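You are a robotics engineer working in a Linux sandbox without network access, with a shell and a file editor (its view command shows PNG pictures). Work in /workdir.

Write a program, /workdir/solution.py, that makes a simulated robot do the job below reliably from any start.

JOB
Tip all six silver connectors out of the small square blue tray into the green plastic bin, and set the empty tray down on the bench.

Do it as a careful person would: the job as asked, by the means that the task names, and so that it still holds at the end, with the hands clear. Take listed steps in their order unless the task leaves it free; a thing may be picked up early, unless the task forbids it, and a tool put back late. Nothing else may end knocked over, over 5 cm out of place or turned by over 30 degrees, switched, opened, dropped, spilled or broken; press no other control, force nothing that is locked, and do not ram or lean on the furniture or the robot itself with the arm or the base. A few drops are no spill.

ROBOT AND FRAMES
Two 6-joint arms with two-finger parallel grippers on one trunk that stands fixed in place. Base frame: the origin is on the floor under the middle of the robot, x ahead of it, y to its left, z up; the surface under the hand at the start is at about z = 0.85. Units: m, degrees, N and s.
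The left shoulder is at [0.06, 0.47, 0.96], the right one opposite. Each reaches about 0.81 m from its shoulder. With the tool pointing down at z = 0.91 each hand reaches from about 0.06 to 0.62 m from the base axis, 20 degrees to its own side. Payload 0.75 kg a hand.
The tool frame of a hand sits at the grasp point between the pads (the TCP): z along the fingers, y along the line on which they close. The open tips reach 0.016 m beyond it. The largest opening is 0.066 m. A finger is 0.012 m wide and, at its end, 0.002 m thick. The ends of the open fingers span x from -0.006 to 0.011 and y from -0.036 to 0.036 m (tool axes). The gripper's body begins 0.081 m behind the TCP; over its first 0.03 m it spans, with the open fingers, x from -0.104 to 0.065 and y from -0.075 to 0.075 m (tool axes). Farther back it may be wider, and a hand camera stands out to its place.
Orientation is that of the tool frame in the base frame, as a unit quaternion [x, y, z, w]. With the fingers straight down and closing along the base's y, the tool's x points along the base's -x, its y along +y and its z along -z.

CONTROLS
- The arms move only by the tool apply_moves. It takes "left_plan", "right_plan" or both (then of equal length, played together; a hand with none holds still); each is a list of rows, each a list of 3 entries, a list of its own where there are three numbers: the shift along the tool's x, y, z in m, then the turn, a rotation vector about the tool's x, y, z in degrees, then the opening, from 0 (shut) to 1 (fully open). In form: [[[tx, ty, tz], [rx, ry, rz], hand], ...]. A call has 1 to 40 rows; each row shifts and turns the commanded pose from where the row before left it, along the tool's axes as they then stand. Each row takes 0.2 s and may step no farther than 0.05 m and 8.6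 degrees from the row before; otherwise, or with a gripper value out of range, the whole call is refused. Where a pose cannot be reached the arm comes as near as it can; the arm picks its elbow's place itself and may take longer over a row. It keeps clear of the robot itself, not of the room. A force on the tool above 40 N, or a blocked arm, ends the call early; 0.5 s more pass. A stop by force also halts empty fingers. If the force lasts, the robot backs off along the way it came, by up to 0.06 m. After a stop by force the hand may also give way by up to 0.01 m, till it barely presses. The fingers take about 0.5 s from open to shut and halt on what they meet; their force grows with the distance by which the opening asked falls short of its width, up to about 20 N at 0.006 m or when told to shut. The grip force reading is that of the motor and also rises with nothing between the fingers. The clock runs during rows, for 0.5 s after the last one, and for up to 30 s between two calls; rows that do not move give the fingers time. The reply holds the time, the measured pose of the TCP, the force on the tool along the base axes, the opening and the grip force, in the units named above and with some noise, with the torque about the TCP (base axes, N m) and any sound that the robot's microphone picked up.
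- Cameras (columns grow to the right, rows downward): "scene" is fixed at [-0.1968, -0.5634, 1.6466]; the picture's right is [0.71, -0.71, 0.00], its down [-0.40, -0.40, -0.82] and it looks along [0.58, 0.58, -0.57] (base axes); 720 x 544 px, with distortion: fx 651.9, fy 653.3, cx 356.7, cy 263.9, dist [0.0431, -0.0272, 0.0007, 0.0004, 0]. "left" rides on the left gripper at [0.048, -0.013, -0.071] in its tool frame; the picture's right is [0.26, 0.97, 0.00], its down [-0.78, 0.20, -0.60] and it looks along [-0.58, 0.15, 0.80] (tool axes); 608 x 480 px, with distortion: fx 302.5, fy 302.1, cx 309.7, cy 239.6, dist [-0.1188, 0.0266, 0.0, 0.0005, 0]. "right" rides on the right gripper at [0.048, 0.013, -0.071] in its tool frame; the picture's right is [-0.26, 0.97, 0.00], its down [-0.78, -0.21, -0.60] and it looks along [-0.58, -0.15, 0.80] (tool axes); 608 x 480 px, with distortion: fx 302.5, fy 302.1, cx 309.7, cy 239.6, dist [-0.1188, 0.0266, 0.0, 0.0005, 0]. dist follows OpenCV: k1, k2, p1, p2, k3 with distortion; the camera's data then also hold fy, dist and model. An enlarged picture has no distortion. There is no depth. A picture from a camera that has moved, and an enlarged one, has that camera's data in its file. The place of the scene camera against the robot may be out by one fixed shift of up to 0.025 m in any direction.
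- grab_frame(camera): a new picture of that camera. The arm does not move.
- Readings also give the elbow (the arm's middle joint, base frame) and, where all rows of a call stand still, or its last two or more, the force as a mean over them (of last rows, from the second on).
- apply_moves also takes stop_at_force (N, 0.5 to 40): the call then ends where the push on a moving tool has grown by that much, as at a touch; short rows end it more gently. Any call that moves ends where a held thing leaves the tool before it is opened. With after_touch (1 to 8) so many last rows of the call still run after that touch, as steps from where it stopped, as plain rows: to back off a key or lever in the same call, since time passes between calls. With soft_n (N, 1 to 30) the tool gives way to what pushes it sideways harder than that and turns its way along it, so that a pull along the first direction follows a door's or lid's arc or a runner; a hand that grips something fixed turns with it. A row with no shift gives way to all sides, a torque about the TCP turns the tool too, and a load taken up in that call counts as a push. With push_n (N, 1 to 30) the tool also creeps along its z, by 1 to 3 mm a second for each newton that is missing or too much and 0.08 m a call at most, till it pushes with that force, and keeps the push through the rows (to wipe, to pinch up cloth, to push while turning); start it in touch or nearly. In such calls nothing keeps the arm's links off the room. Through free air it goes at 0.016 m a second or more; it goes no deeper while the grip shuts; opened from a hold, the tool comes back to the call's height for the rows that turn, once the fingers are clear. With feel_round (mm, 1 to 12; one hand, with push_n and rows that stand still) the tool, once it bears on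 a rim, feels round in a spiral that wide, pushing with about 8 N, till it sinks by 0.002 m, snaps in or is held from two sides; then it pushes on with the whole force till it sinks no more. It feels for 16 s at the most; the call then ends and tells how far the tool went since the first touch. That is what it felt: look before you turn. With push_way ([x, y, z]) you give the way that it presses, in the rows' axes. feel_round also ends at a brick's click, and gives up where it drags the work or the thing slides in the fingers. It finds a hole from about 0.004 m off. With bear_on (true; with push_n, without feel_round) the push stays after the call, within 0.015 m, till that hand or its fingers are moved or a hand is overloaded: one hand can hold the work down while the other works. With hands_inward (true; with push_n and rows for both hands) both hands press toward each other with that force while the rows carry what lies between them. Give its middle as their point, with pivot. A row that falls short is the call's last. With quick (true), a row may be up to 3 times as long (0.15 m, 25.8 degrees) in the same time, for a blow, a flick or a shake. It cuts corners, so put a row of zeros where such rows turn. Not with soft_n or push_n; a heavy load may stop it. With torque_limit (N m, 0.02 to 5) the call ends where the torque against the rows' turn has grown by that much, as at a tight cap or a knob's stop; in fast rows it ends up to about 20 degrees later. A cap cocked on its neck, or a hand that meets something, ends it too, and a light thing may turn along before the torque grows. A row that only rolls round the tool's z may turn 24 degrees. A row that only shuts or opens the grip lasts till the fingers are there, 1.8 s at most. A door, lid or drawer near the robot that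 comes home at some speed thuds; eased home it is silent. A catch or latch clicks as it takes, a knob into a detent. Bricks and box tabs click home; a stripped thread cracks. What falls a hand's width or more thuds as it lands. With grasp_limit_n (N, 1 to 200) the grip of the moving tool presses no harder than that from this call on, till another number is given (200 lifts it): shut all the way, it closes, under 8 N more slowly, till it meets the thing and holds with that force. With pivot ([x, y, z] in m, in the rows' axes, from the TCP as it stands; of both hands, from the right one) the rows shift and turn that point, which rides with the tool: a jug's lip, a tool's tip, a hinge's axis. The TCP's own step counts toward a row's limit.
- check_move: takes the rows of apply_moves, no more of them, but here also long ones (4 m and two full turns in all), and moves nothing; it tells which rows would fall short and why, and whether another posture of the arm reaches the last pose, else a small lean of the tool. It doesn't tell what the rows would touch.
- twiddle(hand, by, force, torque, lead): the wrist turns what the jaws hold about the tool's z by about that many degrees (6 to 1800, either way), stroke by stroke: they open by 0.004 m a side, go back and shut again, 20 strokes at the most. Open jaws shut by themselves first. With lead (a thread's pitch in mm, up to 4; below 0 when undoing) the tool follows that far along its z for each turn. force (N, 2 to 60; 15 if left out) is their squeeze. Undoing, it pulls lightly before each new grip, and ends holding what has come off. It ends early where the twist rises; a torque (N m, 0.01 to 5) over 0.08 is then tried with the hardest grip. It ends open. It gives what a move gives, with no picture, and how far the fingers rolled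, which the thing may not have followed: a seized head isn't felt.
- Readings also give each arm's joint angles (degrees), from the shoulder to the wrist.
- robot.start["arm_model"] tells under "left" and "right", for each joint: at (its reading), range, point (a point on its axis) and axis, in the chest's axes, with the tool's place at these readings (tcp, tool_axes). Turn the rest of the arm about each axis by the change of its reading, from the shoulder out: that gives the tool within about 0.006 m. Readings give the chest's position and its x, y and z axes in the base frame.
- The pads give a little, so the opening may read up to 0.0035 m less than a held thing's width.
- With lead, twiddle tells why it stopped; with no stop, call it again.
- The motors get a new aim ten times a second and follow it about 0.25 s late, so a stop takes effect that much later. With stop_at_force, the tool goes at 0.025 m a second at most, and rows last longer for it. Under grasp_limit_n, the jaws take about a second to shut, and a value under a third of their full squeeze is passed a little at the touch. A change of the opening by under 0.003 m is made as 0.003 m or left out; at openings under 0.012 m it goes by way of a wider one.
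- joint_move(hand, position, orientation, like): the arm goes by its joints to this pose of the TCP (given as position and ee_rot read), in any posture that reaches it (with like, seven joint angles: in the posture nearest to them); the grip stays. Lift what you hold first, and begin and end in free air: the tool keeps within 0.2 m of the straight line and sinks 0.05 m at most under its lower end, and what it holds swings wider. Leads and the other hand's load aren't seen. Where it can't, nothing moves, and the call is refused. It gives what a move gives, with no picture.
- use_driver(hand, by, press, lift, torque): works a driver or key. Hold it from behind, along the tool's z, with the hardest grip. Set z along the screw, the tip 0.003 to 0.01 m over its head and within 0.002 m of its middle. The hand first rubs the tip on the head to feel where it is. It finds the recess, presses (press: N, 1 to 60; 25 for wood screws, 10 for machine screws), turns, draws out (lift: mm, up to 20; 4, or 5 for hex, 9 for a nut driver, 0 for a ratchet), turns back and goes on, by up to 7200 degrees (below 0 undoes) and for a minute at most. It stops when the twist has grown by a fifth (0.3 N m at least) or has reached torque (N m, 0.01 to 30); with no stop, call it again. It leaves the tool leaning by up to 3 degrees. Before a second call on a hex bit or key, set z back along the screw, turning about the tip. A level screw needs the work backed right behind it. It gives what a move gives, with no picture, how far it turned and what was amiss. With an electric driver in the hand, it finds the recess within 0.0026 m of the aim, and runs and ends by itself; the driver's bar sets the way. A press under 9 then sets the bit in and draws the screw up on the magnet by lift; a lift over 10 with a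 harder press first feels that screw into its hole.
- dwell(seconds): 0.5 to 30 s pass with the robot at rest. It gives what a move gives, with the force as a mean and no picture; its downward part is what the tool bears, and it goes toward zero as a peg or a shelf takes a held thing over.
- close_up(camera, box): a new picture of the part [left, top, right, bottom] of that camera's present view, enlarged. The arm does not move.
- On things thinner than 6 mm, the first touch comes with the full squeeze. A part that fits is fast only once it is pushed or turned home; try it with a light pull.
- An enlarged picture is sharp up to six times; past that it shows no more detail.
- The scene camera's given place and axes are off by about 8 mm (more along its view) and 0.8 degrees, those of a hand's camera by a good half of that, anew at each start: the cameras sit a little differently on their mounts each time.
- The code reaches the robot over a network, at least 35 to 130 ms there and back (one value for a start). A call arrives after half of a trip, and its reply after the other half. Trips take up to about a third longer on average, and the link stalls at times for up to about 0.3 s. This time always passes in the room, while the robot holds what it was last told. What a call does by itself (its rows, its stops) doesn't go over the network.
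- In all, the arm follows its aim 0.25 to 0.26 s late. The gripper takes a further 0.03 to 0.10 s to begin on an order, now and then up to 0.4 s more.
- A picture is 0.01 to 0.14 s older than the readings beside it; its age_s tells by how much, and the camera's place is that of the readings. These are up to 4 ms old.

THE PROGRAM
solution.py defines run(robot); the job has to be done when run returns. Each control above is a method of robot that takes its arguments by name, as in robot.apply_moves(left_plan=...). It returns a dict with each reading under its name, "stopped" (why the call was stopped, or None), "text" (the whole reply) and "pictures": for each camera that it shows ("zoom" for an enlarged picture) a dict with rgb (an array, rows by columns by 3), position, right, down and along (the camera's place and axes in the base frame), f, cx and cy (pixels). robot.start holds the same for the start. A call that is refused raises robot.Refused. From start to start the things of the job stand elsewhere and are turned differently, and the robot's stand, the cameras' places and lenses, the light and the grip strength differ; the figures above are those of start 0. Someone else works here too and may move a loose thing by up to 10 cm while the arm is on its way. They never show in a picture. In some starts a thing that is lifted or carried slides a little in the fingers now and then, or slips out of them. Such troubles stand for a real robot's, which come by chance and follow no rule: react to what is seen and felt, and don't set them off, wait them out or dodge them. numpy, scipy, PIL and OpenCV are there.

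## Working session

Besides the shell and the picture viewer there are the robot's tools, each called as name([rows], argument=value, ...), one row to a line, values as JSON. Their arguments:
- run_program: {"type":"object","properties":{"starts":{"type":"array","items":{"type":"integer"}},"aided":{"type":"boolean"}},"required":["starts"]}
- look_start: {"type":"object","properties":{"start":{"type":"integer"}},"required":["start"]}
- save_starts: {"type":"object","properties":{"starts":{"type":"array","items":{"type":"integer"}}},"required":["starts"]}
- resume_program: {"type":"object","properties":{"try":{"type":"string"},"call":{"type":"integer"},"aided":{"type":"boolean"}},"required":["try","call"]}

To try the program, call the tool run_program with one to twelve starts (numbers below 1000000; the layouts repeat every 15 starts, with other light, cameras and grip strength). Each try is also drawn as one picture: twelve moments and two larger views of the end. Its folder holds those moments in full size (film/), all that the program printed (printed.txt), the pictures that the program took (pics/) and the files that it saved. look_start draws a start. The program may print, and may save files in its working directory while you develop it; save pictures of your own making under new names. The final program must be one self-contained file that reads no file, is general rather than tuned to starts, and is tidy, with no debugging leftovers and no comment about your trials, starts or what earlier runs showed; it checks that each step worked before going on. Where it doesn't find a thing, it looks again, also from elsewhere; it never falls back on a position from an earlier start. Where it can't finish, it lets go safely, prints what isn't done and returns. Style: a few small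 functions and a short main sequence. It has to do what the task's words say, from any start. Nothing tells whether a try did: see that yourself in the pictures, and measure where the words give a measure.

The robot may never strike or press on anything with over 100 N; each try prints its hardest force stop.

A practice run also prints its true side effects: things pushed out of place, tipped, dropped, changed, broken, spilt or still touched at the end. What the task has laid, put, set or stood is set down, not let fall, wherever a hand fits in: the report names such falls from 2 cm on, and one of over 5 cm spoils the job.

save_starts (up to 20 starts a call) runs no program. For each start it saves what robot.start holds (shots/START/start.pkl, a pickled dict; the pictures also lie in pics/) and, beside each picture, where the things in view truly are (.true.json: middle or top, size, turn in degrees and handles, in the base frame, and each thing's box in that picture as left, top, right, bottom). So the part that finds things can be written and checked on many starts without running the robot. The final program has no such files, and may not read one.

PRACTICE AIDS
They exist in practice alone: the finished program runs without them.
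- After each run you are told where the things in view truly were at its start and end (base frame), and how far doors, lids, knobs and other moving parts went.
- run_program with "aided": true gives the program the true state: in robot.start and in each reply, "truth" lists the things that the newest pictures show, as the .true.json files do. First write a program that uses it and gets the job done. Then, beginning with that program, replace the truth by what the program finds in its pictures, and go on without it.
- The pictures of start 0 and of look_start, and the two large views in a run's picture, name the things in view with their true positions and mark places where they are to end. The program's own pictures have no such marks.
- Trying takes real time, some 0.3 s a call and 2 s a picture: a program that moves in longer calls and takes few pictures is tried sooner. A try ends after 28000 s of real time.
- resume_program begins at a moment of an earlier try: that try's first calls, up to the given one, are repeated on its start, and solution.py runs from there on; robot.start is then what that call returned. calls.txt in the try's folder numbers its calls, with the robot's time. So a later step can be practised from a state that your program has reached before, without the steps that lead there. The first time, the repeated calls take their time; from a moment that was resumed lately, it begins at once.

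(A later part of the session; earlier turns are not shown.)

```bash
cd /workdir && cat dev/core.py
```

```text
"""Tip the connectors out of the blue tray into the green bin and put the tray back on the bench.

The right hand pinches one wall of the tray and rolls it over the bin; the left hand's camera watches the bin.
"""
from collections import namedtuple
from contextlib import suppress
from itertools import product

import cv2
import numpy as np
from scipy.optimize import least_squares
from scipy.spatial.transform import Rotation

CONNECTORS, CONNECTOR_AREA = 6, 0.00048     # their number, and the most that one covers in a picture
BENCH, WOOD = 0.85, (1.21, 1.0, 0.73)       # the bench's height, and its red, green and blue in white light
HALF, WALL, RIM = 0.055, 0.0035, 0.016      # the tray's half side, wall and height
BIN_RIM = 0.11
LYING = 0.007                               # height of a lying connector's axis
CARRY = BENCH + BIN_RIM + 0.065             # the tray's underside on its way; the arm may sag by 0.035
WRIST, ARM = 0.2, 0.585                     # TCP to wrist; farthest the wrist is taken from the shoulder
OPEN, AJAR = 0.066, 0.018                   # the fingers' opening: full, and astride the tray's wall
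APPROACH = ((0.12, 0.065), (0.055, 0.042), (0.03, 0.026), (0.018, 0.019))     # looks: how far back and up from the grip

# Tool frame: the fingertips' corner on the camera's side, and the outer corners of camera, rail, motor and wrist.
TIP = np.array([0.009, 0.0, 0.016])
GRIPPER = np.array([*product([0.065], (-0.013, 0.013), [-0.084]),
                    *product((-0.025, 0.025), (-0.075, 0.075), (-0.073, -0.105)),
                    *product([-0.108], (-0.024, 0.024), (-0.09, -0.137)),
                    *product((-0.035, 0.035), (-0.035, 0.035), (-0.15, -0.22))])

# A thing has its origin in the middle of its underside. hues: OpenCV hue; yaws: first guesses;
# distance: how far a hand camera stays off to see it whole.
Thing = namedtuple("Thing", "name corners hues yaws distance")
TRAY = Thing("tray", np.array(list(product((-HALF, HALF), (-HALF, HALF), (0, RIM)))),
             (98, 120), range(0, 90, 30), 0.28)
BIN = Thing("bin", np.array([(x, y, z) for x in (-0.085, 0.085) for y, z in
                             ((-0.1, 0), (0.1, 0), (0.1, BIN_RIM), (-0.05, BIN_RIM), (-0.1, 0.055))]),
            (36, 80), range(0, 360, 45), 0.40)

# seen: the pose as the camera has it; pose: set upright; edge: the share of the patch's edge that is on the outline;
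# fill, bare: the shares of the outline's inside that have the thing's colour and the bench's.
Sighting = namedtuple("Sighting", "view seen pose edge fill bare")


class Setback(Exception):
    """A step went wrong, and can be tried again."""


class FellShort(Setback):
    """The arm could not follow its way."""


class Impossible(Exception):
    """The job cannot be finished."""


# ---------------------------------------------------------------- poses (4 x 4 matrices)

def pose(place=(0, 0, 0), rotation=np.eye(3)):
    T = np.eye(4)
    T[:3, :3], T[:3, 3] = rotation, place
    return T


def turn(axes, *degrees):
    return Rotation.from_euler(axes, np.squeeze(degrees), degrees=True).as_matrix()


def aim(heading, slant):
    """Tool axes with the fingers slanted from straight down toward the heading."""
    return turn("ZY", heading, -slant) @ np.diag([-1.0, 1.0, -1.0])


def about(point, rotation):
    return pose(point - rotation @ point, rotation)


def apply(T, points):
    return np.asarray(points, float) @ T[:3, :3].T + T[:3, 3]


def raised(T, by):
    return pose((0, 0, by)) @ T


def bearing(vector):
    return np.degrees(np.arctan2(vector[1], vector[0]))


def apart(A, B):
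    return np.linalg.norm(A[:3, 3] - B[:3, 3])


def righting(T):
    """The least rotation that sets a pose upright."""
    return Rotation.align_vectors([[0, 0, 1]], [T[:3, 2]])[0].as_matrix()


def camera_pose(picture):
    return pose(picture["position"], np.transpose([picture["right"], picture["down"], picture["along"]]))


# ---------------------------------------------------------------- seeing

def hsv(rgb):
    """Hue (0 to 180), saturation and value (0 to 255) of each pixel."""
    return np.moveaxis(cv2.cvtColor(rgb.astype(np.float32), cv2.COLOR_RGB2HSV) * [0.5, 255, 1], 2, 0)


class View:
    """One picture, with the ray of each pixel in the base frame. The camera may lean about the pivot."""

    def __init__(self, picture, camera=None, pivot=None):
        camera = camera_pose(picture) if camera is None else camera
        self.f, self.eye = picture["f"], camera[:3, 3]
        self.pivot = self.eye if pivot is None else pivot
        self.rgb = cv2.GaussianBlur(picture["rgb"].astype(np.float32), (0, 0), 0.7)
        self.hue, self.saturation, self.value = hsv(self.rgb)
        self.black = self.value < 0.3 * np.percentile(self.value, 80)
        lens = np.array([[self.f, 0, picture["cx"]], [0, picture.get("fy", self.f), picture["cy"]], [0, 0, 1]])
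        pixels = np.indices(self.value.shape, float)[::-1].reshape(2, -1).T.copy()
        flat = cv2.undistortPoints(pixels[:, None], lens, np.array(picture.get("dist", [0] * 5), float))
        rays = flat[:, 0] @ camera[:3, :2].T + camera[:3, 2]
        self.rays = (rays / np.linalg.norm(rays, axis=1, keepdims=True)).reshape(self.rgb.shape)

    def coloured(self, thing):
        glare = self.rgb[..., 2] > 245      # there blue turns cyan
        return ((self.hue >= thing.hues[0] - 10 * glare) & (self.hue <= thing.hues[1])
                & (self.saturation >= 65) & (self.saturation * self.value >= 20 * 255))

    def wooden(self):
        brown = (self.hue >= 5) & (self.hue <= 32) & ~self.black
        return brown & (self.saturation >= 0.55 * np.median([40, *self.saturation[brown][::50]]))

    def scale(self, T):
        """Pixels to the metre at a pose."""
        return self.f / np.linalg.norm(T[:3, 3] - self.eye)

    def on_level(self, rays, z, T=np.eye(4)):
        """Where rays meet the plane at height z in the frame T, in that frame."""
        eye, rays = apply(np.linalg.inv(T), self.eye), rays @ T[:3, :3]
        return eye + rays * (z - eye[2]) / np.minimum(rays[..., 2:], -1e-6)

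    def outside(self, thing, T, rays):
        """How many pixels each ray passes outside the outline of a thing at pose T (below 0: inside)."""
        sight = apply(T, thing.corners) - self.eye
        first, second = np.triu_indices(len(sight), 1)
        planes = np.cross(sight[first], sight[second])
        planes /= np.linalg.norm(planes, axis=1, keepdims=True)
        planes = np.vstack([planes, -planes])
        planes = planes[(planes @ sight.T).max(axis=1) < 1e-9]
        return self.f * (rays @ planes.T).max(axis=-1, initial=-1)

    def edge_rays(self, mask):
        """Up to 300 rays along the outer edge of a mask, but not along the black gripper or the picture's border."""
        grown = cv2.dilate(mask.astype(np.uint8), cv2.getStructuringElement(cv2.MORPH_CROSS, (3, 3)))
        contours = cv2.findContours(grown, cv2.RETR_EXTERNAL, cv2.CHAIN_APPROX_NONE)[0]
        x, y = np.vstack([np.zeros((0, 1, 2), int), *contours])[:, 0].T
        hidden = np.pad((self.black & ~mask)[1:-1, 1:-1], 1, constant_values=True)
        keep = cv2.blur(hidden.astype(np.float32), (5, 5))[y, x] < 0.18
        return self.rays[y[keep], x[keep]][::1 + keep.sum() // 300]

    def upright(self, T):
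        """The pose of a thing that stands level, without the camera's lean."""
        return about(self.pivot, righting(T)) @ T


def largest_patch(mask):
    labels = cv2.connectedComponents(mask.astype(np.uint8))[1]
    return labels == 1 + np.bincount(labels.ravel(), minlength=2)[1:].argmax()


def without_specks(mask, size=3):
    return cv2.morphologyEx(mask.astype(np.uint8), cv2.MORPH_OPEN, np.ones((size, size), np.uint8)) > 0


def fit(view, thing, rays, guess, doubt, tolerances):
    """The pose near guess whose outline follows the edge rays, to finer and finer tolerances (pixels).

    doubt: of the thing's x, y, z (m) and yaw, and of the camera's lean (degrees)."""
    sigma = np.array([*doubt[:3], *np.radians([doubt[3], doubt[4], doubt[4]])])
    level, lean = view.upright(guess), righting(guess).T

    def seen(x):
        x = x * sigma
        tilt = Rotation.from_rotvec([x[4], x[5], 0]).as_matrix() @ lean
        return about(view.pivot, tilt) @ level @ pose(x[:3], Rotation.from_rotvec([0, 0, x[3]]).as_matrix())

    def misfit(x, tolerance):
        miss = view.outside(thing, seen(x), rays) / tolerance
        return np.concatenate([0.5 * np.sign(miss) * np.sqrt(np.log1p(miss ** 2)), x])

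    x = np.zeros(6)
    for tolerance in tolerances:
        x = least_squares(misfit, x, args=(tolerance,), method="lm", max_nfev=120, xtol=1e-3, ftol=1e-4).x
    return seen(x)


def rated(view, thing, T, mask):
    """The sighting of a thing at pose T, rated against the patch of its colour."""
    rays = view.edge_rays(mask)
    inside = (view.outside(thing, T, view.rays[::2, ::2]) < 0) & (mask | ~view.black)[::2, ::2]
    if len(rays) < 20 or not inside.any():
        return Sighting(view, T, view.upright(T), 0.0, 0.0, 1.0)
    miss = view.outside(thing, T, rays) / view.scale(T)
    notch = miss < -0.008       # where something lies across the rim
    edge = np.sum(abs(miss) < max(2 / view.scale(T), 0.0012)) / max(20, np.sum(~notch))
    fill, bare = (pixels[::2, ::2][inside].mean() for pixels in (mask, view.wooden()))
    return Sighting(view, T, view.upright(T), edge, fill, bare)


def sightings(view, thing, lean):
    """Each patch on the bench with the thing's colour and about its size, the best match first."""
    _, labels, stats, _ = cv2.connectedComponentsWithStats(view.coloured(thing).astype(np.uint8))
    size, found = np.ptp(thing.corners, axis=0), []
    for label in np.flatnonzero(stats[1:, cv2.CC_STAT_AREA] > 150) + 1:
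        mask = labels == label
        x, y, _ = view.on_level(view.rays[mask].mean(axis=0), BENCH + size[2] / 2)
        place = pose((x, y, BENCH))
        area = mask.sum() / view.scale(place) ** 2
        if 0.1 < x < 0.8 and abs(y) < 0.8 and 0.15 < area / (size[0] * size[1]) < 3:
            rays = view.edge_rays(mask)
            fits = [fit(view, thing, rays[::3], place @ pose(rotation=turn("z", yaw)),
                        (0.1, 0.1, 0.006, 60, lean), (0.01 * view.scale(place), 2)) for yaw in thing.yaws]
            T = min(fits, key=lambda T: np.minimum(abs(view.outside(thing, T, rays)), 3).sum())
            found.append(rated(view, thing, fit(view, thing, rays, T, (0.03, 0.03, 0.005, 10, lean / 2), [1]), mask))
    return sorted(found, key=lambda s: -s.edge * s.fill)


def follow(view, thing, guess, doubt):
    """A sighting of a thing that should be close to guess."""
    reach = 2.5 * max(doubt[:3]) * view.scale(guess)
    mask = largest_patch(view.coloured(thing) & (view.outside(thing, guess, view.rays) < reach))
    return rated(view, thing, fit(view, thing, view.edge_rays(mask), guess, doubt, (reach / 4, 4, 1.5)), mask)


def contents(tray, least=0.004):
    """Points (tray frame) of whatever lies in a sighted tray and is at least so wide."""
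    view = tray.view
    points = view.on_level(view.rays, RIM, tray.seen)
    other = (abs(points[..., :2]).max(axis=-1) < HALF - WALL) & ~view.coloured(TRAY) & ~view.black
    return points[without_specks(other, round(least * view.scale(tray.seen)))]


def is_tray(sighting):
    """Connectors hide little of a tray; a blue carton has a broad label."""
    return sighting.fill > 0.78 and not len(contents(sighting, 0.026))


def is_full_tray(sighting):
    return is_tray(sighting) and len(contents(sighting)) > 0


def is_bin(sighting):
    return sighting.fill > 0.75


def silver_spots(saturation, scale, region, greyer, narrowest, widest):
    """Patches greyer than the surface round them: each one's mask, and its size in connectors."""
    disc = cv2.getStructuringElement(cv2.MORPH_ELLIPSE, (int(widest * scale) | 1,) * 2)
    around = cv2.morphologyEx(saturation.astype(np.uint8), cv2.MORPH_CLOSE, disc)
    silver = without_specks(region & (saturation < greyer * around) & (around > 50), round(narrowest * scale))
    count, labels = cv2.connectedComponents(silver.astype(np.uint8), connectivity=4)
    for label in range(1, count):
        outline = cv2.convexHull(np.argwhere(labels == label).astype(np.int32))
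        yield labels == label, cv2.contourArea(outline) / scale ** 2 / CONNECTOR_AREA


def count_connectors(view, bin_pose):
    """How many connectors lie on the bin's floor; those that touch go by their size."""
    floor = (abs(view.on_level(view.rays, 0.01, bin_pose)) < BIN.corners.max(axis=0) + 0.002).all(axis=-1)
    spots = silver_spots(view.saturation, view.scale(raised(bin_pose, 0.01)), floor, 0.7, 0.005, 0.018)
    return sum(int(np.ceil(size)) for _, size in spots if size > 0.125)


def limbs(points):
    """Split the points of connectors that touch, from the outermost end inward."""
    while len(points):
        end = points[np.linalg.norm(points - points.mean(axis=0), axis=1).argmax()]
        near = np.linalg.norm(points - end, axis=1) < 0.024
        yield points[near]
        points = points[~near]


def lies_on_bench(view, saturation, spot, bench, scale, least_share):
    """Whether a spot is bright and grey with the bench all round it, unlike the label on a brown carton."""
    gap = cv2.distanceTransform((~spot).astype(np.uint8), cv2.DIST_L2, 3) / scale
    ring = (gap > 0.003) & (gap < 0.012) & ~view.black
    share, no_glare = np.sum(ring & bench) / max(1, ring.sum()), bench & (view.value < 250)
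    if share < least_share or not (ring & no_glare).any():
        return False
    tint = np.median(view.hue[ring & no_glare]) - np.median(view.hue[no_glare])     # other things tint the bench
    return (tint < 1.2 + 5 * (1 - share) and np.median(saturation[spot]) < 0.36 * np.median(saturation[ring & bench])
            and np.percentile(view.value[spot], 90) > 0.8 * np.median(view.value[bench]))


def strays(view, place, within):
    """The connectors near a place that shine on the bare bench, the nearest first, each as its points."""
    def distance(stray):
        return np.linalg.norm(stray.mean(axis=0) - place)

    points, scale, found = view.on_level(view.rays, BENCH + LYING), view.scale(pose(place)), []
    bench = view.wooden() & (np.linalg.norm(points - place, axis=-1) < 0.15)
    if not bench.any():
        return []
    gains = WOOD / np.median(view.rgb[bench], axis=0)       # they take out the colour cast
    saturation = hsv(np.minimum(view.rgb * gains / gains.min(), 255))[1]
    for spot, size in silver_spots(saturation, scale, ~view.black, 0.45, 0.003, 0.03):
        single = size < 1.2
        if (0.19 < size < 5.6 and distance(points[spot]) < 0.15
                and lies_on_bench(view, saturation, spot, bench, scale, 0.43 if single else 0.65)):
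            parts = [points[spot]] if single else limbs(points[spot])
            found += [part for part in parts if len(part) > 0.17 * CONNECTOR_AREA * scale ** 2]
< truncated lines 315-524 >
..."""Whether any point is in or close to the bin."""
        near = abs(apply(np.linalg.inv(self.pose), points)) < BIN.corners.max(axis=0) + 0.02
        return near.all(axis=1).any()


def grip_pose(wall, back=0.0, up=0.0):
    """The tool, in the tray's frame, slanted along +x with its fingers astride the wall at +y (1) or -y (-1)."""
    axes = aim(0, 50)
    return pose([0.004 - back, wall * (HALF - WALL / 2 + 0.003), 0.004 + up] - axes @ TIP, axes)


def cheapest(options, margin):
    """Of options that begin with their cost, the rest of each that is within a margin of the best, in order."""
    options = sorted(options, key=lambda option: option[0])
    return [option[1:] for option in options if option[0] < options[0][0] + margin]


def hindrance(hand, watch, way):
    """The cost of some poses: infinite if out of reach or too near the bin, high if the wrist comes straight."""
    bends = [hand.wrist_bend(T) for T in way]
    if max(bends) > 100 or any(hand.overreach(T) > 0 or watch.in_the_way(apply(T, GRIPPER)) for T in way):
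        return np.inf
    return 4 * (min(bends) < 12)


def choose_grip(hand, tray, watch, rank):
    """The tray's pose, turned so that its +x is the way to come in, and the wall to pinch."""
    points, options = contents(tray), []
    for quarter, wall in product(range(0, 360, 90), (-1, 1)):
        turned = tray.pose @ pose(rotation=turn("z", quarter))
        way = [turned @ grip_pose(wall, *at) for at in (*APPROACH, *product([0], np.linspace(0, CARRY - BENCH, 5)))]
        x, y, _ = (points @ turn("z", quarter)).T
        under_finger = np.sum((abs(x + 0.008) < 0.022) & (y * wall > HALF - 0.015)) / tray.view.scale(tray.seen) ** 2
        awkward = abs(bearing(turned[:3, 0]) - 20) / 90 + (wall > 0)
        options.append((hindrance(hand, watch, way) + awkward + under_finger / 0.00005, turned, wall))
    options = cheapest(options, 2.5)
    if not options:
        raise Impossible("the tray cannot be reached")
    return options[rank % len(options)]


def pinch(hand, tray, wall):
    """Slide the fingers in astride the wall, looking at each stage, and shut them. Returns the tool's pose."""
    hand.move(tray @ grip_pose(wall, *APPROACH[0]))
    near = [s for s in sightings(hand.look(), TRAY, 3) if apart(s.pose, tray) < 0.05 and s.edge * s.fill > 0.4]
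    if not near:
        raise Setback("the tray is no longer where it was")
    seen = hand.level_by(near[0])
    tray = seen @ pose(rotation=turn("z", 90 * round(bearing(seen[:3, :3].T @ tray[:3, 0]) / 90)))
    hand.asked_opening = AJAR
    for stage, (back, up) in enumerate(APPROACH[1:]):
        hand.move(tray @ grip_pose(wall, back, up), step=0.012, onward=stage > 0)
        sighting = follow(hand.look(), TRAY, tray, (0.001, 0.008, 0.0005, 1, 0.1))
        if sighting.bare > 0.18 or sighting.edge < 0.15 or apart(sighting.pose, tray) > 0.015:
            raise Setback("the tray is no longer where it was")
        tray = hand.level_by(sighting)
    if abs((np.linalg.inv(tray) @ hand.tool - grip_pose(wall))[1, 3]) > 0.005:
        raise Setback("the fingers are not over the tray's wall")
    hand.move(tray @ grip_pose(wall, -0.002, -0.008), step=0.006, onward=True)
    hand.grip(0)
    if not hand.holds_wall:
        raise Setback("the fingers did not get the tray's wall")
    return hand.tool


def lift(hand, place, wall):
    """Bring the tray high above where it was pinched, and make sure by feel and by sight that it is in the fingers."""
    hand.move(raised(place, CARRY - BENCH), step=0.02, swing=5)
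    held = follow(hand.look(), TRAY, hand.tool @ np.linalg.inv(grip_pose(wall)), (0.005, 0.005, 0.005, 3, 3))
    if not hand.holds_wall or held.fill < 0.4:
        raise Setback("the tray does not sit well in the fingers")


def pour_pose(bin_pose, wall, outward, tilt, nose):
    """The tool's pose with the tray rolled by tilt and its front raised by nose (degrees).

    The far lip is over the bin's middle, tray and gripper are above the bin's rim, and the wrist is not straight."""
    grip, tipped = grip_pose(wall), turn("xy", wall * tilt, -nose)
    axes = turn("z", outward + wall * 25 - bearing(tipped @ grip[:3, 2])) @ tipped
    lip = np.array([0, -wall * HALF, RIM])
    lowest = ((np.vstack([TRAY.corners, apply(grip, GRIPPER)]) - lip) @ axes.T)[:, 2].min()
    height = np.interp(tilt, (0, 45), (CARRY, CARRY - 0.03)) - lowest
    return pose([*bin_pose[:2, 3], height] - axes @ lip, axes) @ grip


def pour_path(hand, bin_pose, wall):
    """The poses from level to past upright. For a far bin the tray's front rises, and then the hand holds back."""
    outward = bearing(bin_pose[:3, 3] - hand.shoulder)
    for nose in (0, 4, 8, 12):
        path = [pour_pose(bin_pose, wall, outward, tilt, nose * min(1, tilt / 20)) for tilt in range(0, 121, 10)]
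        overreach = max(map(hand.overreach, path))
        if overreach < -0.015:
            break
    if overreach > 0.04:
        raise Impossible("the bin is out of reach")
    return [hand.drawn_in(T, 0.015) for T in path]


def carry_to_bin(hand, watch, place, wall):
    for _ in range(3):
        lift(hand, place, wall)
        if watch.moved():
            watch.locate()
        hand.move(pour_path(hand, watch.pose, wall)[0], step=0.025, swing=5)
        if not watch.moved():
            return
    raise Setback("the bin does not stay where it is")


def tip_out(hand, path):
    """Roll the tray over and, from however far it got, back to level while it is still above the bin."""
    try:
        hand.move(*path[1:], step=0.02, swing=4)
        hand.grip(0)
    finally:
        reached = np.argmax([np.trace(T[:3, :3].T @ hand.tool[:3, :3]) for T in path])
        hand.move(*(raised(T, 0.02) for T in path[reached::-1]))


def bring_over(hand, place):
    """Carry the tray high above a place, unless it is straight above it already."""
    if np.linalg.norm((hand.tool - place)[:2, 3]) > 0.015:
        hand.move(raised(place, CARRY - BENCH), step=0.025, swing=5)


def set_down(hand, watch, place, wall):
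    """Lower the held tray till the tool is at the place, or as near as the bin allows, and let go."""
    bring_over(hand, place)
    with suppress(Impossible, Setback, hand.robot.Refused):
        if watch.moved():
            watch.locate()
    body = np.vstack([GRIPPER, apply(np.linalg.inv(grip_pose(wall)), TRAY.corners)])
    while watch.in_the_way(apply(place, body)):
        place = pose(turn("z", bearing(place[:3, 3] - watch.pose[:3, 3])) @ [0.01, 0, 0]) @ place
    bring_over(hand, place)
    hand.move(raised(place, 0.03), step=0.02)
    hand.move(raised(place, -0.003), step=0.007, onward=True)
    hand.grip(AJAR)


def put_back(hand, watch, place, wall, tries=3):
    """Set the tray down; after a setback once more, as long as it is still in the fingers."""
    try:
        if hand.holds:
            set_down(hand, watch, place, wall)
    except Setback:
        if tries == 1 or not hand.holds:
            raise
        put_back(hand, watch, place, wall, tries - 1)


def pour_once(hand, watch, tray, rank, goal):
    """Pinch the tray, tip what it holds into the bin and, whatever happens on the way, set it down at the goal."""
    turned, wall = choose_grip(hand, tray, watch, rank)
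    place = pinch(hand, turned, wall)
    try:
        if len(contents(tray)):
            carry_to_bin(hand, watch, place, wall)
            tip_out(hand, pour_path(hand, watch.pose, wall))
        else:
            lift(hand, place, wall)
    finally:
        put_back(hand, watch, pose([*(goal - tray.pose)[:2, 3], 0]) @ place, wall)


def empty_tray(hand, watch, tray, goal=None):
    """Pour till the tray is set down, at the goal or where it stood, and looks empty or has twice been tipped over.

    Returns the last sighting of it."""
    went_well = 0
    for attempt in range(12):
        try:
            pour_once(hand, watch, tray, attempt // 3, tray.pose if goal is None else goal)
            went_well += 1
        except Setback as setback:
            print("Trying again:", setback)
            went_well = 0
            hand.grip(AJAR)
        tray = find(hand, TRAY, is_tray, tray.pose)
        if went_well >= (2 if len(contents(tray)) else 1):
            return tray
    raise Impossible("the tray has not been emptied and set down")


def times_tried(stray, tried):
    return sum(np.linalg.norm(stray.mean(axis=0) - place) < 0.02 for place in tried)


def spot_stray(hand, tray, place, tried):
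    """A view and the points of a connector near a place that shows there from two viewpoints; or None."""
    for stray in strays(hand.look_at(place, TRAY.distance), place, 0.12):
        middle = stray.mean(axis=0)
        in_tray = abs(apply(np.linalg.inv(tray), middle)).max() < HALF
        if not in_tray and times_tried(stray, tried) < 3:
            view = hand.look_at(middle, TRAY.distance)
            for again in strays(view, middle, 0.015):
                return view, again
    return None


def choose_stray_grip(hand, watch, view, stray, goal, rank):
    """The tool's pose from a stray's middle, and the opening: fingers clear of its neighbours, gripper to the front."""
    middle, options = stray.mean(axis=0), []
    others = view.on_level(view.rays, BENCH + LYING)[~view.wooden() & ~view.black] - middle
    for heading, slant in product(range(-60, 121, 15), (25, 40)):
        level, axes = turn("z", heading), aim(heading, slant)
        grip = pose(level @ [-0.002, 0, -LYING] - axes @ TIP, axes)
        way = [pose(place + [0, 0, up]) @ grip for place in (middle, goal) for up in (0, 0.06)]
        half_width = abs((stray - middle) @ level[:, 1]).max()
        x, y, _ = (others @ level).T
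        under_fingers = np.sum((abs(x + 0.003) < 0.012) & (abs(abs(y) - half_width - 0.01) < 0.008))
        overhang = max(x for x, _, z in apply(grip, GRIPPER) if z < 0.12)
        cost = under_fingers / view.scale(pose(middle)) ** 2 / 0.00004 + half_width / 0.006 + overhang / 0.04
        options.append((hindrance(hand, watch, way) + cost, grip, 2 * half_width + 0.016))
    options = cheapest(options, np.inf)
    if not options:
        raise Setback("a connector lies out of reach on the bench")
    return options[3 * rank % len(options)]


def pick_up(hand, middle, grip, opening):
    """Come down on a connector, looking at each stage, and shut the fingers on it. Returns where it lay."""
    ahead, place = turn("z", bearing(grip[:3, 2]))[:, 0], middle
    hand.asked_opening = opening
    hand.move(hand.drawn_in(raised(pose(middle) @ grip, 0.16)))
    for stage, (back, up) in enumerate(((0.02, 0.065), (0.01, 0.04), (0.005, 0.025))):
        hand.move(raised(pose(place - back * ahead) @ grip, up), step=0.015, onward=stage > 0)
        near = strays(hand.look(), place, 0.04)
        if not near:
            raise Setback("the connector is no longer where it was")
        # From so low, a connector that stands on end seems to lie farther ahead.
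        place = near[0].mean(axis=0)
        place -= max(0, (place - middle) @ ahead - 0.006) * ahead
    with suppress(Setback):     # it ends where the fingertips touch the bench
        hand.move(raised(pose(place) @ grip, -0.006), step=0.007, onward=True, stop_at_force=8)
    hand.grip(0)
    if hand.opening < 0.005:
        raise Setback("the fingers did not get the connector")
    return place


def return_stray(hand, watch, tray, view, stray, rank):
    """Pick a connector off the bench and lay it on a free spot in the tray."""
    taken = contents(tray)
    goal = apply(tray.pose, max(product((0, -0.024, 0.024), (0, -0.024, 0.024), [WALL + LYING]),
                                key=lambda spot: np.linalg.norm(taken - spot, axis=1).min(initial=0.03)))
    grip, opening = choose_stray_grip(hand, watch, view, stray, goal, rank)
    try:
        place = pick_up(hand, stray.mean(axis=0), grip, opening)
        hand.move(raised(pose(place) @ grip, 0.06), raised(pose(goal) @ grip, 0.06), step=0.02)
        hand.move(raised(pose(goal) @ grip, 0.002), step=0.01, onward=True)
    finally:
        hand.grip(hand.opening + 0.008)


def gather(hand, watch, tray, missing):
    """Search round the tray and on the way to the bin, and lay the spilt connectors back in the tray."""
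    way = pose(tray.pose[:3, 3], turn("z", bearing(watch.pose[:3, 3] - tray.pose[:3, 3])))
    offsets = product(np.arange(-0.12, apart(way, watch.pose) - 0.04, 0.1), (0, 0.09, -0.09), [0])
    places = [apply(way, offset) for offset in sorted(offsets, key=lambda o: np.hypot(o[0] - 0.06, 2 * o[1]))]
    tried = []
    while missing and places and len(tried) < 3 * CONNECTORS:
        found = None
        with suppress(Setback, hand.robot.Refused):
            found = spot_stray(hand, tray.pose, places[0], tried)
        if found is None:
            places.pop(0)
            continue
        view, stray = found
        try:
            return_stray(hand, watch, tray, view, stray, times_tried(stray, tried))
            missing -= 1
        except Setback as setback:
            print("Trying again:", setback)
        tried.append(stray.mean(axis=0))
        tray = find(hand, TRAY, is_tray, tray.pose)
    return tray


def count_missing(watch):
    """How many connectors are not seen in the bin, with the camera swung round to look straight down into it."""
    missing = CONNECTORS
    for distance in (0.39, 0.35):
        view = watch.hand.look_at(watch.pose[:3, 3], distance, least_slant=25, roll=-160)
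        sighting = follow(view, BIN, watch.pose, (0.015, 0.015, 0.006, 4, 3))
        missing = min(missing, CONNECTORS - count_connectors(watch.hand.look_closely(BIN, sighting), sighting.seen))
        if missing <= 0:
            return 0
    return missing


def withdraw(hand):
    try:
        hand.travel(hand.home)
    except (Setback, hand.robot.Refused) as reason:
        print(f"The {hand.name} hand is not back:", reason)


def tip_all(hand, watch, tray):
    """Pour till all connectors are counted in the bin. Returns the last sighting of the tray."""
    for _ in range(4):
        tray = empty_tray(hand, watch, tray)
        withdraw(hand)
        missing = count_missing(watch)
        if not missing:
            return tray
        watch.locate()
        tray = gather(hand, watch, tray, missing)
        if not len(contents(tray)):
            break
    raise Impossible(f"{missing} of the {CONNECTORS} connectors are not seen in the bin")


def run(robot):
    hand, watcher = Hand(robot, "right"), Hand(robot, "left")
    try:
        watch = BinWatch(watcher)
        full = find(hand, TRAY, is_full_tray)
        empty = tip_all(hand, watch, full)
        if apart(empty.pose, full.pose) > 0.05:
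            watch.locate()
            empty_tray(hand, watch, find(hand, TRAY, is_tray, empty.pose), goal=full.pose)
        print("Done")
    except (Impossible, Setback, robot.Refused) as reason:
        print("Not done:", reason)
    withdraw(hand)
    withdraw(watcher)
```

```bash
cd /workdir && cat dev/stage.py && cat dev/debug.py && python dev/fs.py 027 && cat dev/ev.py
```

```text
_carry = carry_to_bin
_staged = []
def carry_to_bin(hand, watch, place, wall):
    if not _staged:
        _staged.append(1)
        rng = np.random.default_rng(int(abs(place[0, 3]) * 1e6))
        up = raised(place, rng.uniform(0.07, 0.13)); hand.move(up, step=0.02, swing=5)
        f = rng.uniform(15, 28)
        hand.move(about(up[:3, 3], Rotation.from_rotvec((up @ np.linalg.inv(grip_pose(wall)))[:3, 0] * wall * f, degrees=True).as_matrix()) @ up, swing=8)
        hand.grip(0.006)
        _p('STAGED', round(f, 2), [(x['centre'], x['tilt']) for x in hand.robot.truth if x['name'] in ('camera connector', 'screws tray')])
        raise Setback('staged drop')
    return _carry(hand, watch, place, wall)


# ======== development only ========
import pickle as _pk, sys as _sys, traceback as _tb
np.set_printoptions(precision=4, suppress=True, linewidth=200)
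_log = open('log.txt', 'w')
def _p(*a): print(*a, file=_log, flush=True)
def _who():
    f = _sys._getframe(2); n = []
    while f and len(n) < 3:
        if f.f_code.co_name not in ('play', 'move', 'look', '_run', 'run', '_w', 'travel', 'move_freely', 'look_at', '<listcomp>', '<genexpr>') and f.f_globals is globals(): n.append(f.f_code.co_name)
        f = f.f_back
    return n[0] if n else 'run'
class _R:
    def __init__(s, r): s.r, s.start, s.Refused, s.n, s.truth = r, r.start, r.Refused, 0, None
    def __getattr__(s, k):
        def call(**kw):
            z = getattr(s.r, k)(**kw); s.n += 1; t = ''
            if 'truth' in z:
                s.truth = z['truth']
                t = [(x['name'][-4:], x['centre'], x['yaw'], x['tilt']) for x in z['truth'] if x['name'] in ('screws tray', 'returns bin')]
            if k == 'grab_frame':
                _pk.dump((dict(z['pictures'][kw['camera']]), z.get('truth')), open(f'p{s.n:03d}.pkl', 'wb'))
                _p(s.n, 'PIC', kw['camera'], _who(), t)
            elif k == 'close_up':
                _pk.dump((dict(z['pictures']['zoom']), z.get('truth')), open(f'z{s.n - 1:03d}.pkl', 'wb'))
            elif k == 'apply_moves':
                h = 'left' if 'left_plan' in kw else 'right'; H = _hands[h]
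                _p(s.n, z['time'], h[0], _who(), len(kw[h + '_plan']), z[h + '_position'], 'trail', ((z[h + '_position'] - H.command[:3, 3]) * 1000).round().astype(int), 'o', z[h + '_opening'], 'F', z[h + '_force'], z['stopped'] or '', z.get('heard', ''), t)
            return z
        return call
_hands = {}
_init = Hand.__init__
def _i(self, robot, name): _init(self, robot, name); _hands[name] = self
Hand.__init__ = _i
_rated = rated
def rated(view, thing, T, mask):
    s = _rated(view, thing, T, mask); x = ''
    if thing is TRAY:
        x = 'tip', (apply(np.linalg.inv(T) @ min(_hands.values(), key=lambda h: apart(h.tool, T)).tool, TIP) * 1000).round(1)
    if s.edge * s.fill > .15: _p('     see', thing.name, s.pose[:3, 3].round(4), 'yaw %.1f' % bearing(s.pose[:3, 0]), 'lean', Rotation.from_matrix(righting(T).T).as_rotvec(degrees=True)[:2].round(1), 'e %.2f f %.2f b %.2f' % (s.edge, s.fill, s.bare), *x)
    return s
_count = count_connectors
def count_connectors(view, T):
    n = _count(view, T); _p('     count', n); return n
_pp = pour_path
def pour_path(hand, b, wall):
    p = _pp(hand, b, wall); g = np.linalg.inv(grip_pose(wall))
    _p('     path D %.3f nose %.0f back' % (np.linalg.norm((b[:3, 3] - hand.shoulder)[:2]), np.degrees(np.arcsin((p[5] @ g)[2, 0]))), [int(1000 * np.linalg.norm((apply(T @ g, (0, -wall * HALF, RIM)) - b[:3, 3])[:2])) for T in p]); return p
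_st = strays
def strays(view, place, within):
    r = _st(view, place, within); H = _hands['right']
    tr = [np.array(x['centre']) for x in (H.robot.truth or []) if x['name'] == 'camera connector']
    for s in r:
        m = s.mean(0); e = min(tr, key=lambda c: np.linalg.norm(c - m)) if tr else m
        _p('     stray', m[:2].round(3), 'err', ((m - e) * 1000).round().astype(int), 'area', round(len(s) / view.scale(pose(m)) ** 2 * 1e6), 'in tool', (apply(np.linalg.inv(H.tool), m) * 1000).round().astype(int))
    return r
_cg = choose_stray_grip
def choose_stray_grip(*a):
    g, o = _cg(*a); _p('     sgrip closing %.0f slant %.0f open %.3f' % (bearing(g[:3, 1]), np.degrees(np.arccos(-g[2, 2])), o)); return g, o
_run = run
def run(robot):
    try: _run(_R(robot))
    except Exception: _p(_tb.format_exc()); raise
    _p('shifts', [h.shift.round(4) for h in _hands.values()])
pinch 13 dtrail [7.  7.2 8.  9.  9. ] F [14. 14. 15. 16. 16. 16.] Fgrip [10. 12. 14. 17. 18. 18.] stops 0.0
    [('027_90', 34, 9, 16, 18), ('027_90', 17, 9, 16, 17), ('027_85', 94, 7, 16, 15), ('027_85', 17, 8, 16, 15), ('027_85', 32, 8, 15, 16), ('027_72', 17, 8, 14, 15), ('027_91', 34, 7, 15, 10), ('027_91', 17, 8, 15, 12), ('027_94', 34, 9, 15, 12), ('027_80', 34, 8, 15, 13)]
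pick_up 1 dtrail [8. 8. 8. 8. 8.] F [5. 5. 5. 5. 5. 5.] Fgrip [1. 1. 1. 1. 1. 1.] stops 0.0
    [('027_85', 78, 8, 5, 1)]
     dtrail -9 1 n 0 got 0 stop 0.0 F 0
     dtrail 1 4 n 0 got 0 stop 0.0 F 0
     dtrail 4 7 n 0 got 0 stop 0.0 F 0
     dtrail 7 10 n 1 got 1 stop 0.0 F 5.0
     dtrail 10 30 n 0 got 0 stop 0.0 F 0
set_down 7 dtrail [ 4.   4.   7.  11.2 13. ] F [ 8.  9. 14. 17. 17. 17.] Fgrip [ 2.  2.  9. 10. 10. 11.] stops 0.0
    [('027_72', 45, 10, 17, 2), ('027_90', 47, 13, 17, 9), ('027_85', 45, 6, 16, 11), ('027_85', 107, 7, 14, 9), ('027_91', 47, 4, 11, 2), ('027_80', 47, 7, 10, 9), ('027_94', 47, 4, 8, 2)]
return_stray 1 dtrail [16. 16. 16. 16. 16.] F [7. 7. 7. 7. 7. 7.] Fgrip [6. 6. 6. 6. 6. 6.] stops 0.0
    [('027_85', 81, 16, 7, 6)]
import sys,glob,pickle,re,numpy as np
for d in sorted(glob.glob(f'/workdir/runs/{sys.argv[1]}_*'),key=lambda x:int(x.split('start')[1])):
    L=open(d+'/log.txt').read().split('\n'); out=d.split('/')[-1]
    c,t=pickle.load(open(sorted(glob.glob(d+'/p0*.pkl')+glob.glob(d+'/p1*.pkl'))[-1],'rb'))
    if t:
        b=[x for x in t if x['name']=='returns bin']
        if b:
            a=np.radians(b[0]['yaw']); R=np.array([[np.cos(a),-np.sin(a)],[np.sin(a),np.cos(a)]])
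            P=np.array([(np.array(x['centre'][:2])-b[0]['centre'][:2])@R for x in t if x['name']=='camera connector']).reshape(-1,2)
            out+=f' in {int(((abs(P[:,0])<.085)&(abs(P[:,1])<.1)).sum())}/{len(P)}'
    for i,l in enumerate(L):
        if re.search(' [rl] grip ',l) and re.search(' [rl] pinch ',L[i-1]):
            tips=[re.search(r'tip \[(.*)\]',x).group(1).split() for x in L[i-3:i] if 'tip [' in x]
            tr=lambda x:(re.search(r"\('tray', \[(.*?)\]",x) or [0,'0,0,0'])[1]
            y=[float(tr(x).split(',')[1]) for x in (L[i-1],l)]
            out+=f" | C {tips[-1] if tips else ''} {re.search(r'trail .*? o',L[i-1])[0][6:-2]} dy {1000*(y[1]-y[0]):.0f} {re.search(r' o [0-9.]*',l)[0]}"
        if ' lift' in l and 'PIC' in l: out+=' held '+re.sub(r'.*lean','',L[i+1])
        if '     count' in l: out+=l
        if '     path' in l and 'PIC' in L[i-2] and 'tip_out' in L[i+1]: out+=l[9:l.index('[')]+str(max(eval(l[l.index('['):])))
        if 'stopped' in l: out+=' STOP '+l[:20]+l[l.index('stopped'):][:70]
    print(re.sub(r' +',' ',out).replace("'",''),'|',open(d+'/printed.txt').read().replace('\n','; '))
```

```bash
cd /workdir && sed -n 312,528p dev/core.py
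```

```text
            parts = [points[spot]] if single else limbs(points[spot])
            found += [part for part in parts if len(part) > 0.17 * CONNECTOR_AREA * scale ** 2]
    return sorted((stray for stray in found if distance(stray) < within), key=distance)


def camera_shift(view, brightest, tool):
    """How far a hand camera sits from its given place (tool axes), from the open fingertips; None if unclear.

    brightest: each pixel's highest value in pictures from several poses, in which only the fingers stay dark."""
    rays, eye = view.rays @ tool[:3, :3], apply(np.linalg.inv(tool), view.eye)
    across, wanted = [], []
    for side in (-1, 1):
        tip = TIP + [0, side * 0.0335, 0]
        sight = (tip - eye) / np.linalg.norm(tip - eye)
        near = rays @ sight > np.cos(0.25)
        dark = brightest < np.percentile(brightest[near], [3, 50]) @ [0.6, 0.4]
        finger = rays[largest_patch(without_specks(near & dark))]
        if not len(finger):
            return None
        ray = finger[np.argmax(finger @ (np.cross(sight, [0, -1, 0]) - [0, side * 0.45, 0]))]
        across.append(np.eye(3) - np.outer(ray, ray))
        wanted.append(across[-1] @ (tip - eye))
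    shift, miss = np.linalg.lstsq(np.vstack(across), np.concatenate(wanted), rcond=None)[:2]
    return shift if miss[0] < 0.0012 ** 2 and np.linalg.norm(shift) < 0.02 else None


# ---------------------------------------------------------------- the hands

class Hand:
    """One arm with its gripper and camera. Poses are given as they truly lie: without the hand's seen lean."""

    def __init__(self, robot, name):
        self.robot, self.name = robot, name
        self.shoulder = np.add(robot.start["chest position"], robot.start["arm_model"][name]["point"][1])
        self.note(robot.start)
        self.home = self.command = self.reading
        self.home_joints = robot.start[name + "_joint angles"]
        self.asked_opening = self.opening
        picture = robot.start["pictures"][name]
        self.mount = np.linalg.inv(self.reading) @ camera_pose(picture)
        self.brightest = View(picture).value
        self.lean, self.shift = np.eye(3), np.zeros(3)

    def note(self, reply):
        rotation = Rotation.from_quat(reply[self.name + "_ee_rot"]).as_matrix()
        self.reading = pose(reply[self.name + "_position"], rotation)
        self.opening = reply[self.name + "_opening"]

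    @property
    def tool(self):
        return about(self.reading[:3, 3], self.lean) @ self.reading

    @property
    def holds(self):
        return self.asked_opening == 0 and self.opening > 0.0008

    @property
    def holds_wall(self):
        return self.holds and self.opening < WALL + 0.002

    def to_wrist(self, T):
        return T[:3, 3] - WRIST * self.lean.T @ T[:3, 2] - self.shoulder

    def overreach(self, T):
        return np.linalg.norm(self.to_wrist(T)) - ARM

    def drawn_in(self, T, spare=0.0):
        """The pose, drawn level toward the shoulder if the arm has not so much reach to spare."""
        return pose(turn("z", bearing(self.to_wrist(T))) @ [-1.1 * max(0, self.overreach(T) + spare), 0, 0]) @ T

    def wrist_bend(self, T):
        """Degrees between forearm and tool. Near 0 the wrist has to spin round to follow."""
        to_wrist = self.to_wrist(T)
        rise = np.arctan2(to_wrist[2], np.hypot(*to_wrist[:2])) - np.arccos(min(1, np.linalg.norm(to_wrist) / 0.606))
        forearm = turn("ZY", bearing(to_wrist), -np.degrees(rise))[:, 0]
        return np.degrees(np.arccos(forearm @ T[:3, 2]))

    def play(self, rows, **options):
        for first in range(0, len(rows), 40):
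            plan = [[*row, min(1.0, self.asked_opening / OPEN)] for row in rows[first:first + 40]]
            reply = self.robot.apply_moves(**{self.name + "_plan": plan}, **options)
            self.note(reply)
            if reply["stopped"] or "out of reach" in reply["text"]:
                self.command = self.reading
                raise Setback(reply["stopped"]) if reply["stopped"] else FellShort(f"the {self.name} hand fell short")

    def move(self, *targets, step=0.035, swing=7, onward=False, **options):
        """Go through the poses in straight lines. onward: the arm goes on as it came, trailing by as much."""
        start = here = self.reading if onward else self.command
        rows = []
        for target in targets:
            target = about(target[:3, 3], self.lean.T) @ target
            shift = target[:3, 3] - here[:3, 3]
            spin = Rotation.from_matrix(here[:3, :3].T @ target[:3, :3]).as_rotvec(degrees=True)
            count = int(max(np.linalg.norm(shift) / step, np.linalg.norm(spin) / swing)) + 1
            for row in range(count):
                axes = here[:3, :3] @ Rotation.from_rotvec(spin * row / count, degrees=True).as_matrix()
                rows.append([(shift @ axes / count).tolist(), (spin / count).tolist()])
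            here = target
        self.command = self.command @ np.linalg.inv(start) @ here
        self.play(rows, **options)

    def grip(self, opening):
        self.asked_opening = opening
        self.play([[[0, 0, 0], [0, 0, 0]]] * 3)

    def move_freely(self, target):
        """Move the empty hand straight, or by its joints where the arm's posture is in the way."""
        try:
            self.move(target)
        except FellShort:
            self.note(self.robot.joint_move(hand=self.name, position=target[:3, 3].tolist(), like=self.home_joints,
                                            orientation=Rotation.from_matrix(target[:3, :3]).as_quat().tolist()))
            self.command = target

    def travel(self, target):
        """Go to a pose high above the bench with open fingers, rising clear of things first."""
        if self.tool[2, 3] < CARRY - 0.01:
            self.move_freely(self.drawn_in(raised(self.tool, CARRY + 0.015 - self.tool[2, 3])))
        self.asked_opening = OPEN
        self.move_freely(target)

    def look(self):
        picture = self.robot.grab_frame(camera=self.name)["pictures"][self.name]
        self.reading = camera_pose(picture) @ np.linalg.inv(self.mount)
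        if self.opening > OPEN - 0.001:
            view = View(picture)
            self.brightest = np.maximum(self.brightest, view.value)
            shift = camera_shift(view, self.brightest, self.reading)
            self.shift = self.shift if shift is None else shift
        return View(picture, self.tool @ pose(self.shift) @ self.mount, self.reading[:3, 3])

    def look_at(self, place, distance, least_slant=-10, roll=0):
        """A view with the place between the open fingertips, from as steeply above as the arm reaches."""
        sight = TIP - self.mount[:3, 3]
        point = self.mount[:3, 3] + distance * sight / np.linalg.norm(sight)
        for slant in range(least_slant, 45, 5):
            axes = aim(bearing(place - self.shoulder), slant) @ turn("z", roll)
            target = pose(place - axes @ point, axes)
            target[2, 3] = max(target[2, 3], CARRY + 0.015)
            if self.overreach(target) < 0:
                break
        self.travel(target)
        return self.look()

    def look_closely(self, thing, sighting):
        """An enlarged view of a thing that look_at has just sighted."""
        y, x = np.nonzero(sighting.view.outside(thing, sighting.seen, sighting.view.rays) < 3)
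        box = np.array([x.min(), y.min(), x.max(), y.max()]).tolist()
        picture = self.robot.close_up(camera=self.name, box=box)["pictures"]["zoom"]
        return View(picture, pose(sighting.view.eye, self.lean @ camera_pose(picture)[:3, :3]))

    def level_by(self, sighting):
        """Take the hand's lean from a thing that stands level."""
        self.lean = righting(sighting.seen) @ self.lean
        return sighting.pose


# ---------------------------------------------------------------- the steps

def likely_places(hand, thing, wanted, last):
    """Where the thing was last seen, where the scene camera sees the like, then all over the hand's side."""
    if last is not None:
        yield last[:3, 3]
    scene = View(hand.robot.grab_frame(camera="scene")["pictures"]["scene"])
    found = [s for s in sightings(scene, thing, 1) if s.edge * s.fill > 0.2]
    yield from (s.pose[:3, 3] for s in sorted(found, key=lambda s: not wanted(s)))
    for y, x in product((0.15, 0.0, 0.3), (0.35, 0.52)):
        yield np.array([x, y * np.sign(hand.shoulder[1]), BENCH])


def find(hand, thing, wanted, last=None):
    """A clear sighting from above by the hand's camera."""
    visited = []
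    for likely in likely_places(hand, thing, wanted, last):
        queue = [likely]
        while queue and len(visited) < 16:
            place = queue.pop(0)
            if any(np.linalg.norm(place - other) < 0.03 for other in visited):
                continue
            try:
                found = sightings(hand.look_at(place, thing.distance), thing, 3)
            except (Setback, hand.robot.Refused):
                continue
            visited.append(place)
            for s in found:
                known = last is not None and apart(s.pose, last) < 0.18 and s.fill > 0.72
                if np.linalg.norm(s.pose[:3, 3] - place) < 0.06 and s.edge > 0.7 and (known or wanted(s)):
                    hand.level_by(s)
                    return s
            queue += [s.pose[:3, 3] for s in found if s.edge * s.fill > 0.35]
    raise Impossible(f"the {thing.name} was not found")


class BinWatch:
    """Finds the bin from above, then keeps it in sight from aside."""

    def __init__(self, hand):
        self.hand, self.pose = hand, None
        self.locate()

    def locate(self):
        self.pose = find(self.hand, BIN, is_bin, self.pose).pose
        view = self.hand.look_at(self.pose[:3, 3] + [0, 0, BIN_RIM / 2], 0.46, least_slant=15)
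        self.seen = follow(view, BIN, self.pose, (0.015, 0.015, 0.006, 4, 3)).seen

    def moved(self):
        now = follow(self.hand.look(), BIN, self.seen, (0.01, 0.01, 0.001, 2, 0.1))
        return apart(now.seen, self.seen) > 0.012 or now.edge * now.fill < 0.35

    def in_the_way(self, points):
        """Whether any point is in or close to the bin."""
        near = abs(apply(np.linalg.inv(self.pose), points)) < BIN.corners.max(axis=0) + 0.02
        return near.all(axis=1).any()


def grip_pose(wall, back=0.0, up=0.0):
```

```bash
cd /workdir && sed -i 's/rng.uniform(0.07, 0.13)/rng.uniform(0.09, 0.14)/; s/rng.uniform(15, 28)/rng.uniform(22, 32)/' dev/stage.py && cat dev/core.py dev/debug.py dev/stage.py > solution.py && python -c "import ast;ast.parse(open('solution.py').read())" && echo ok
```

```text
ok
```

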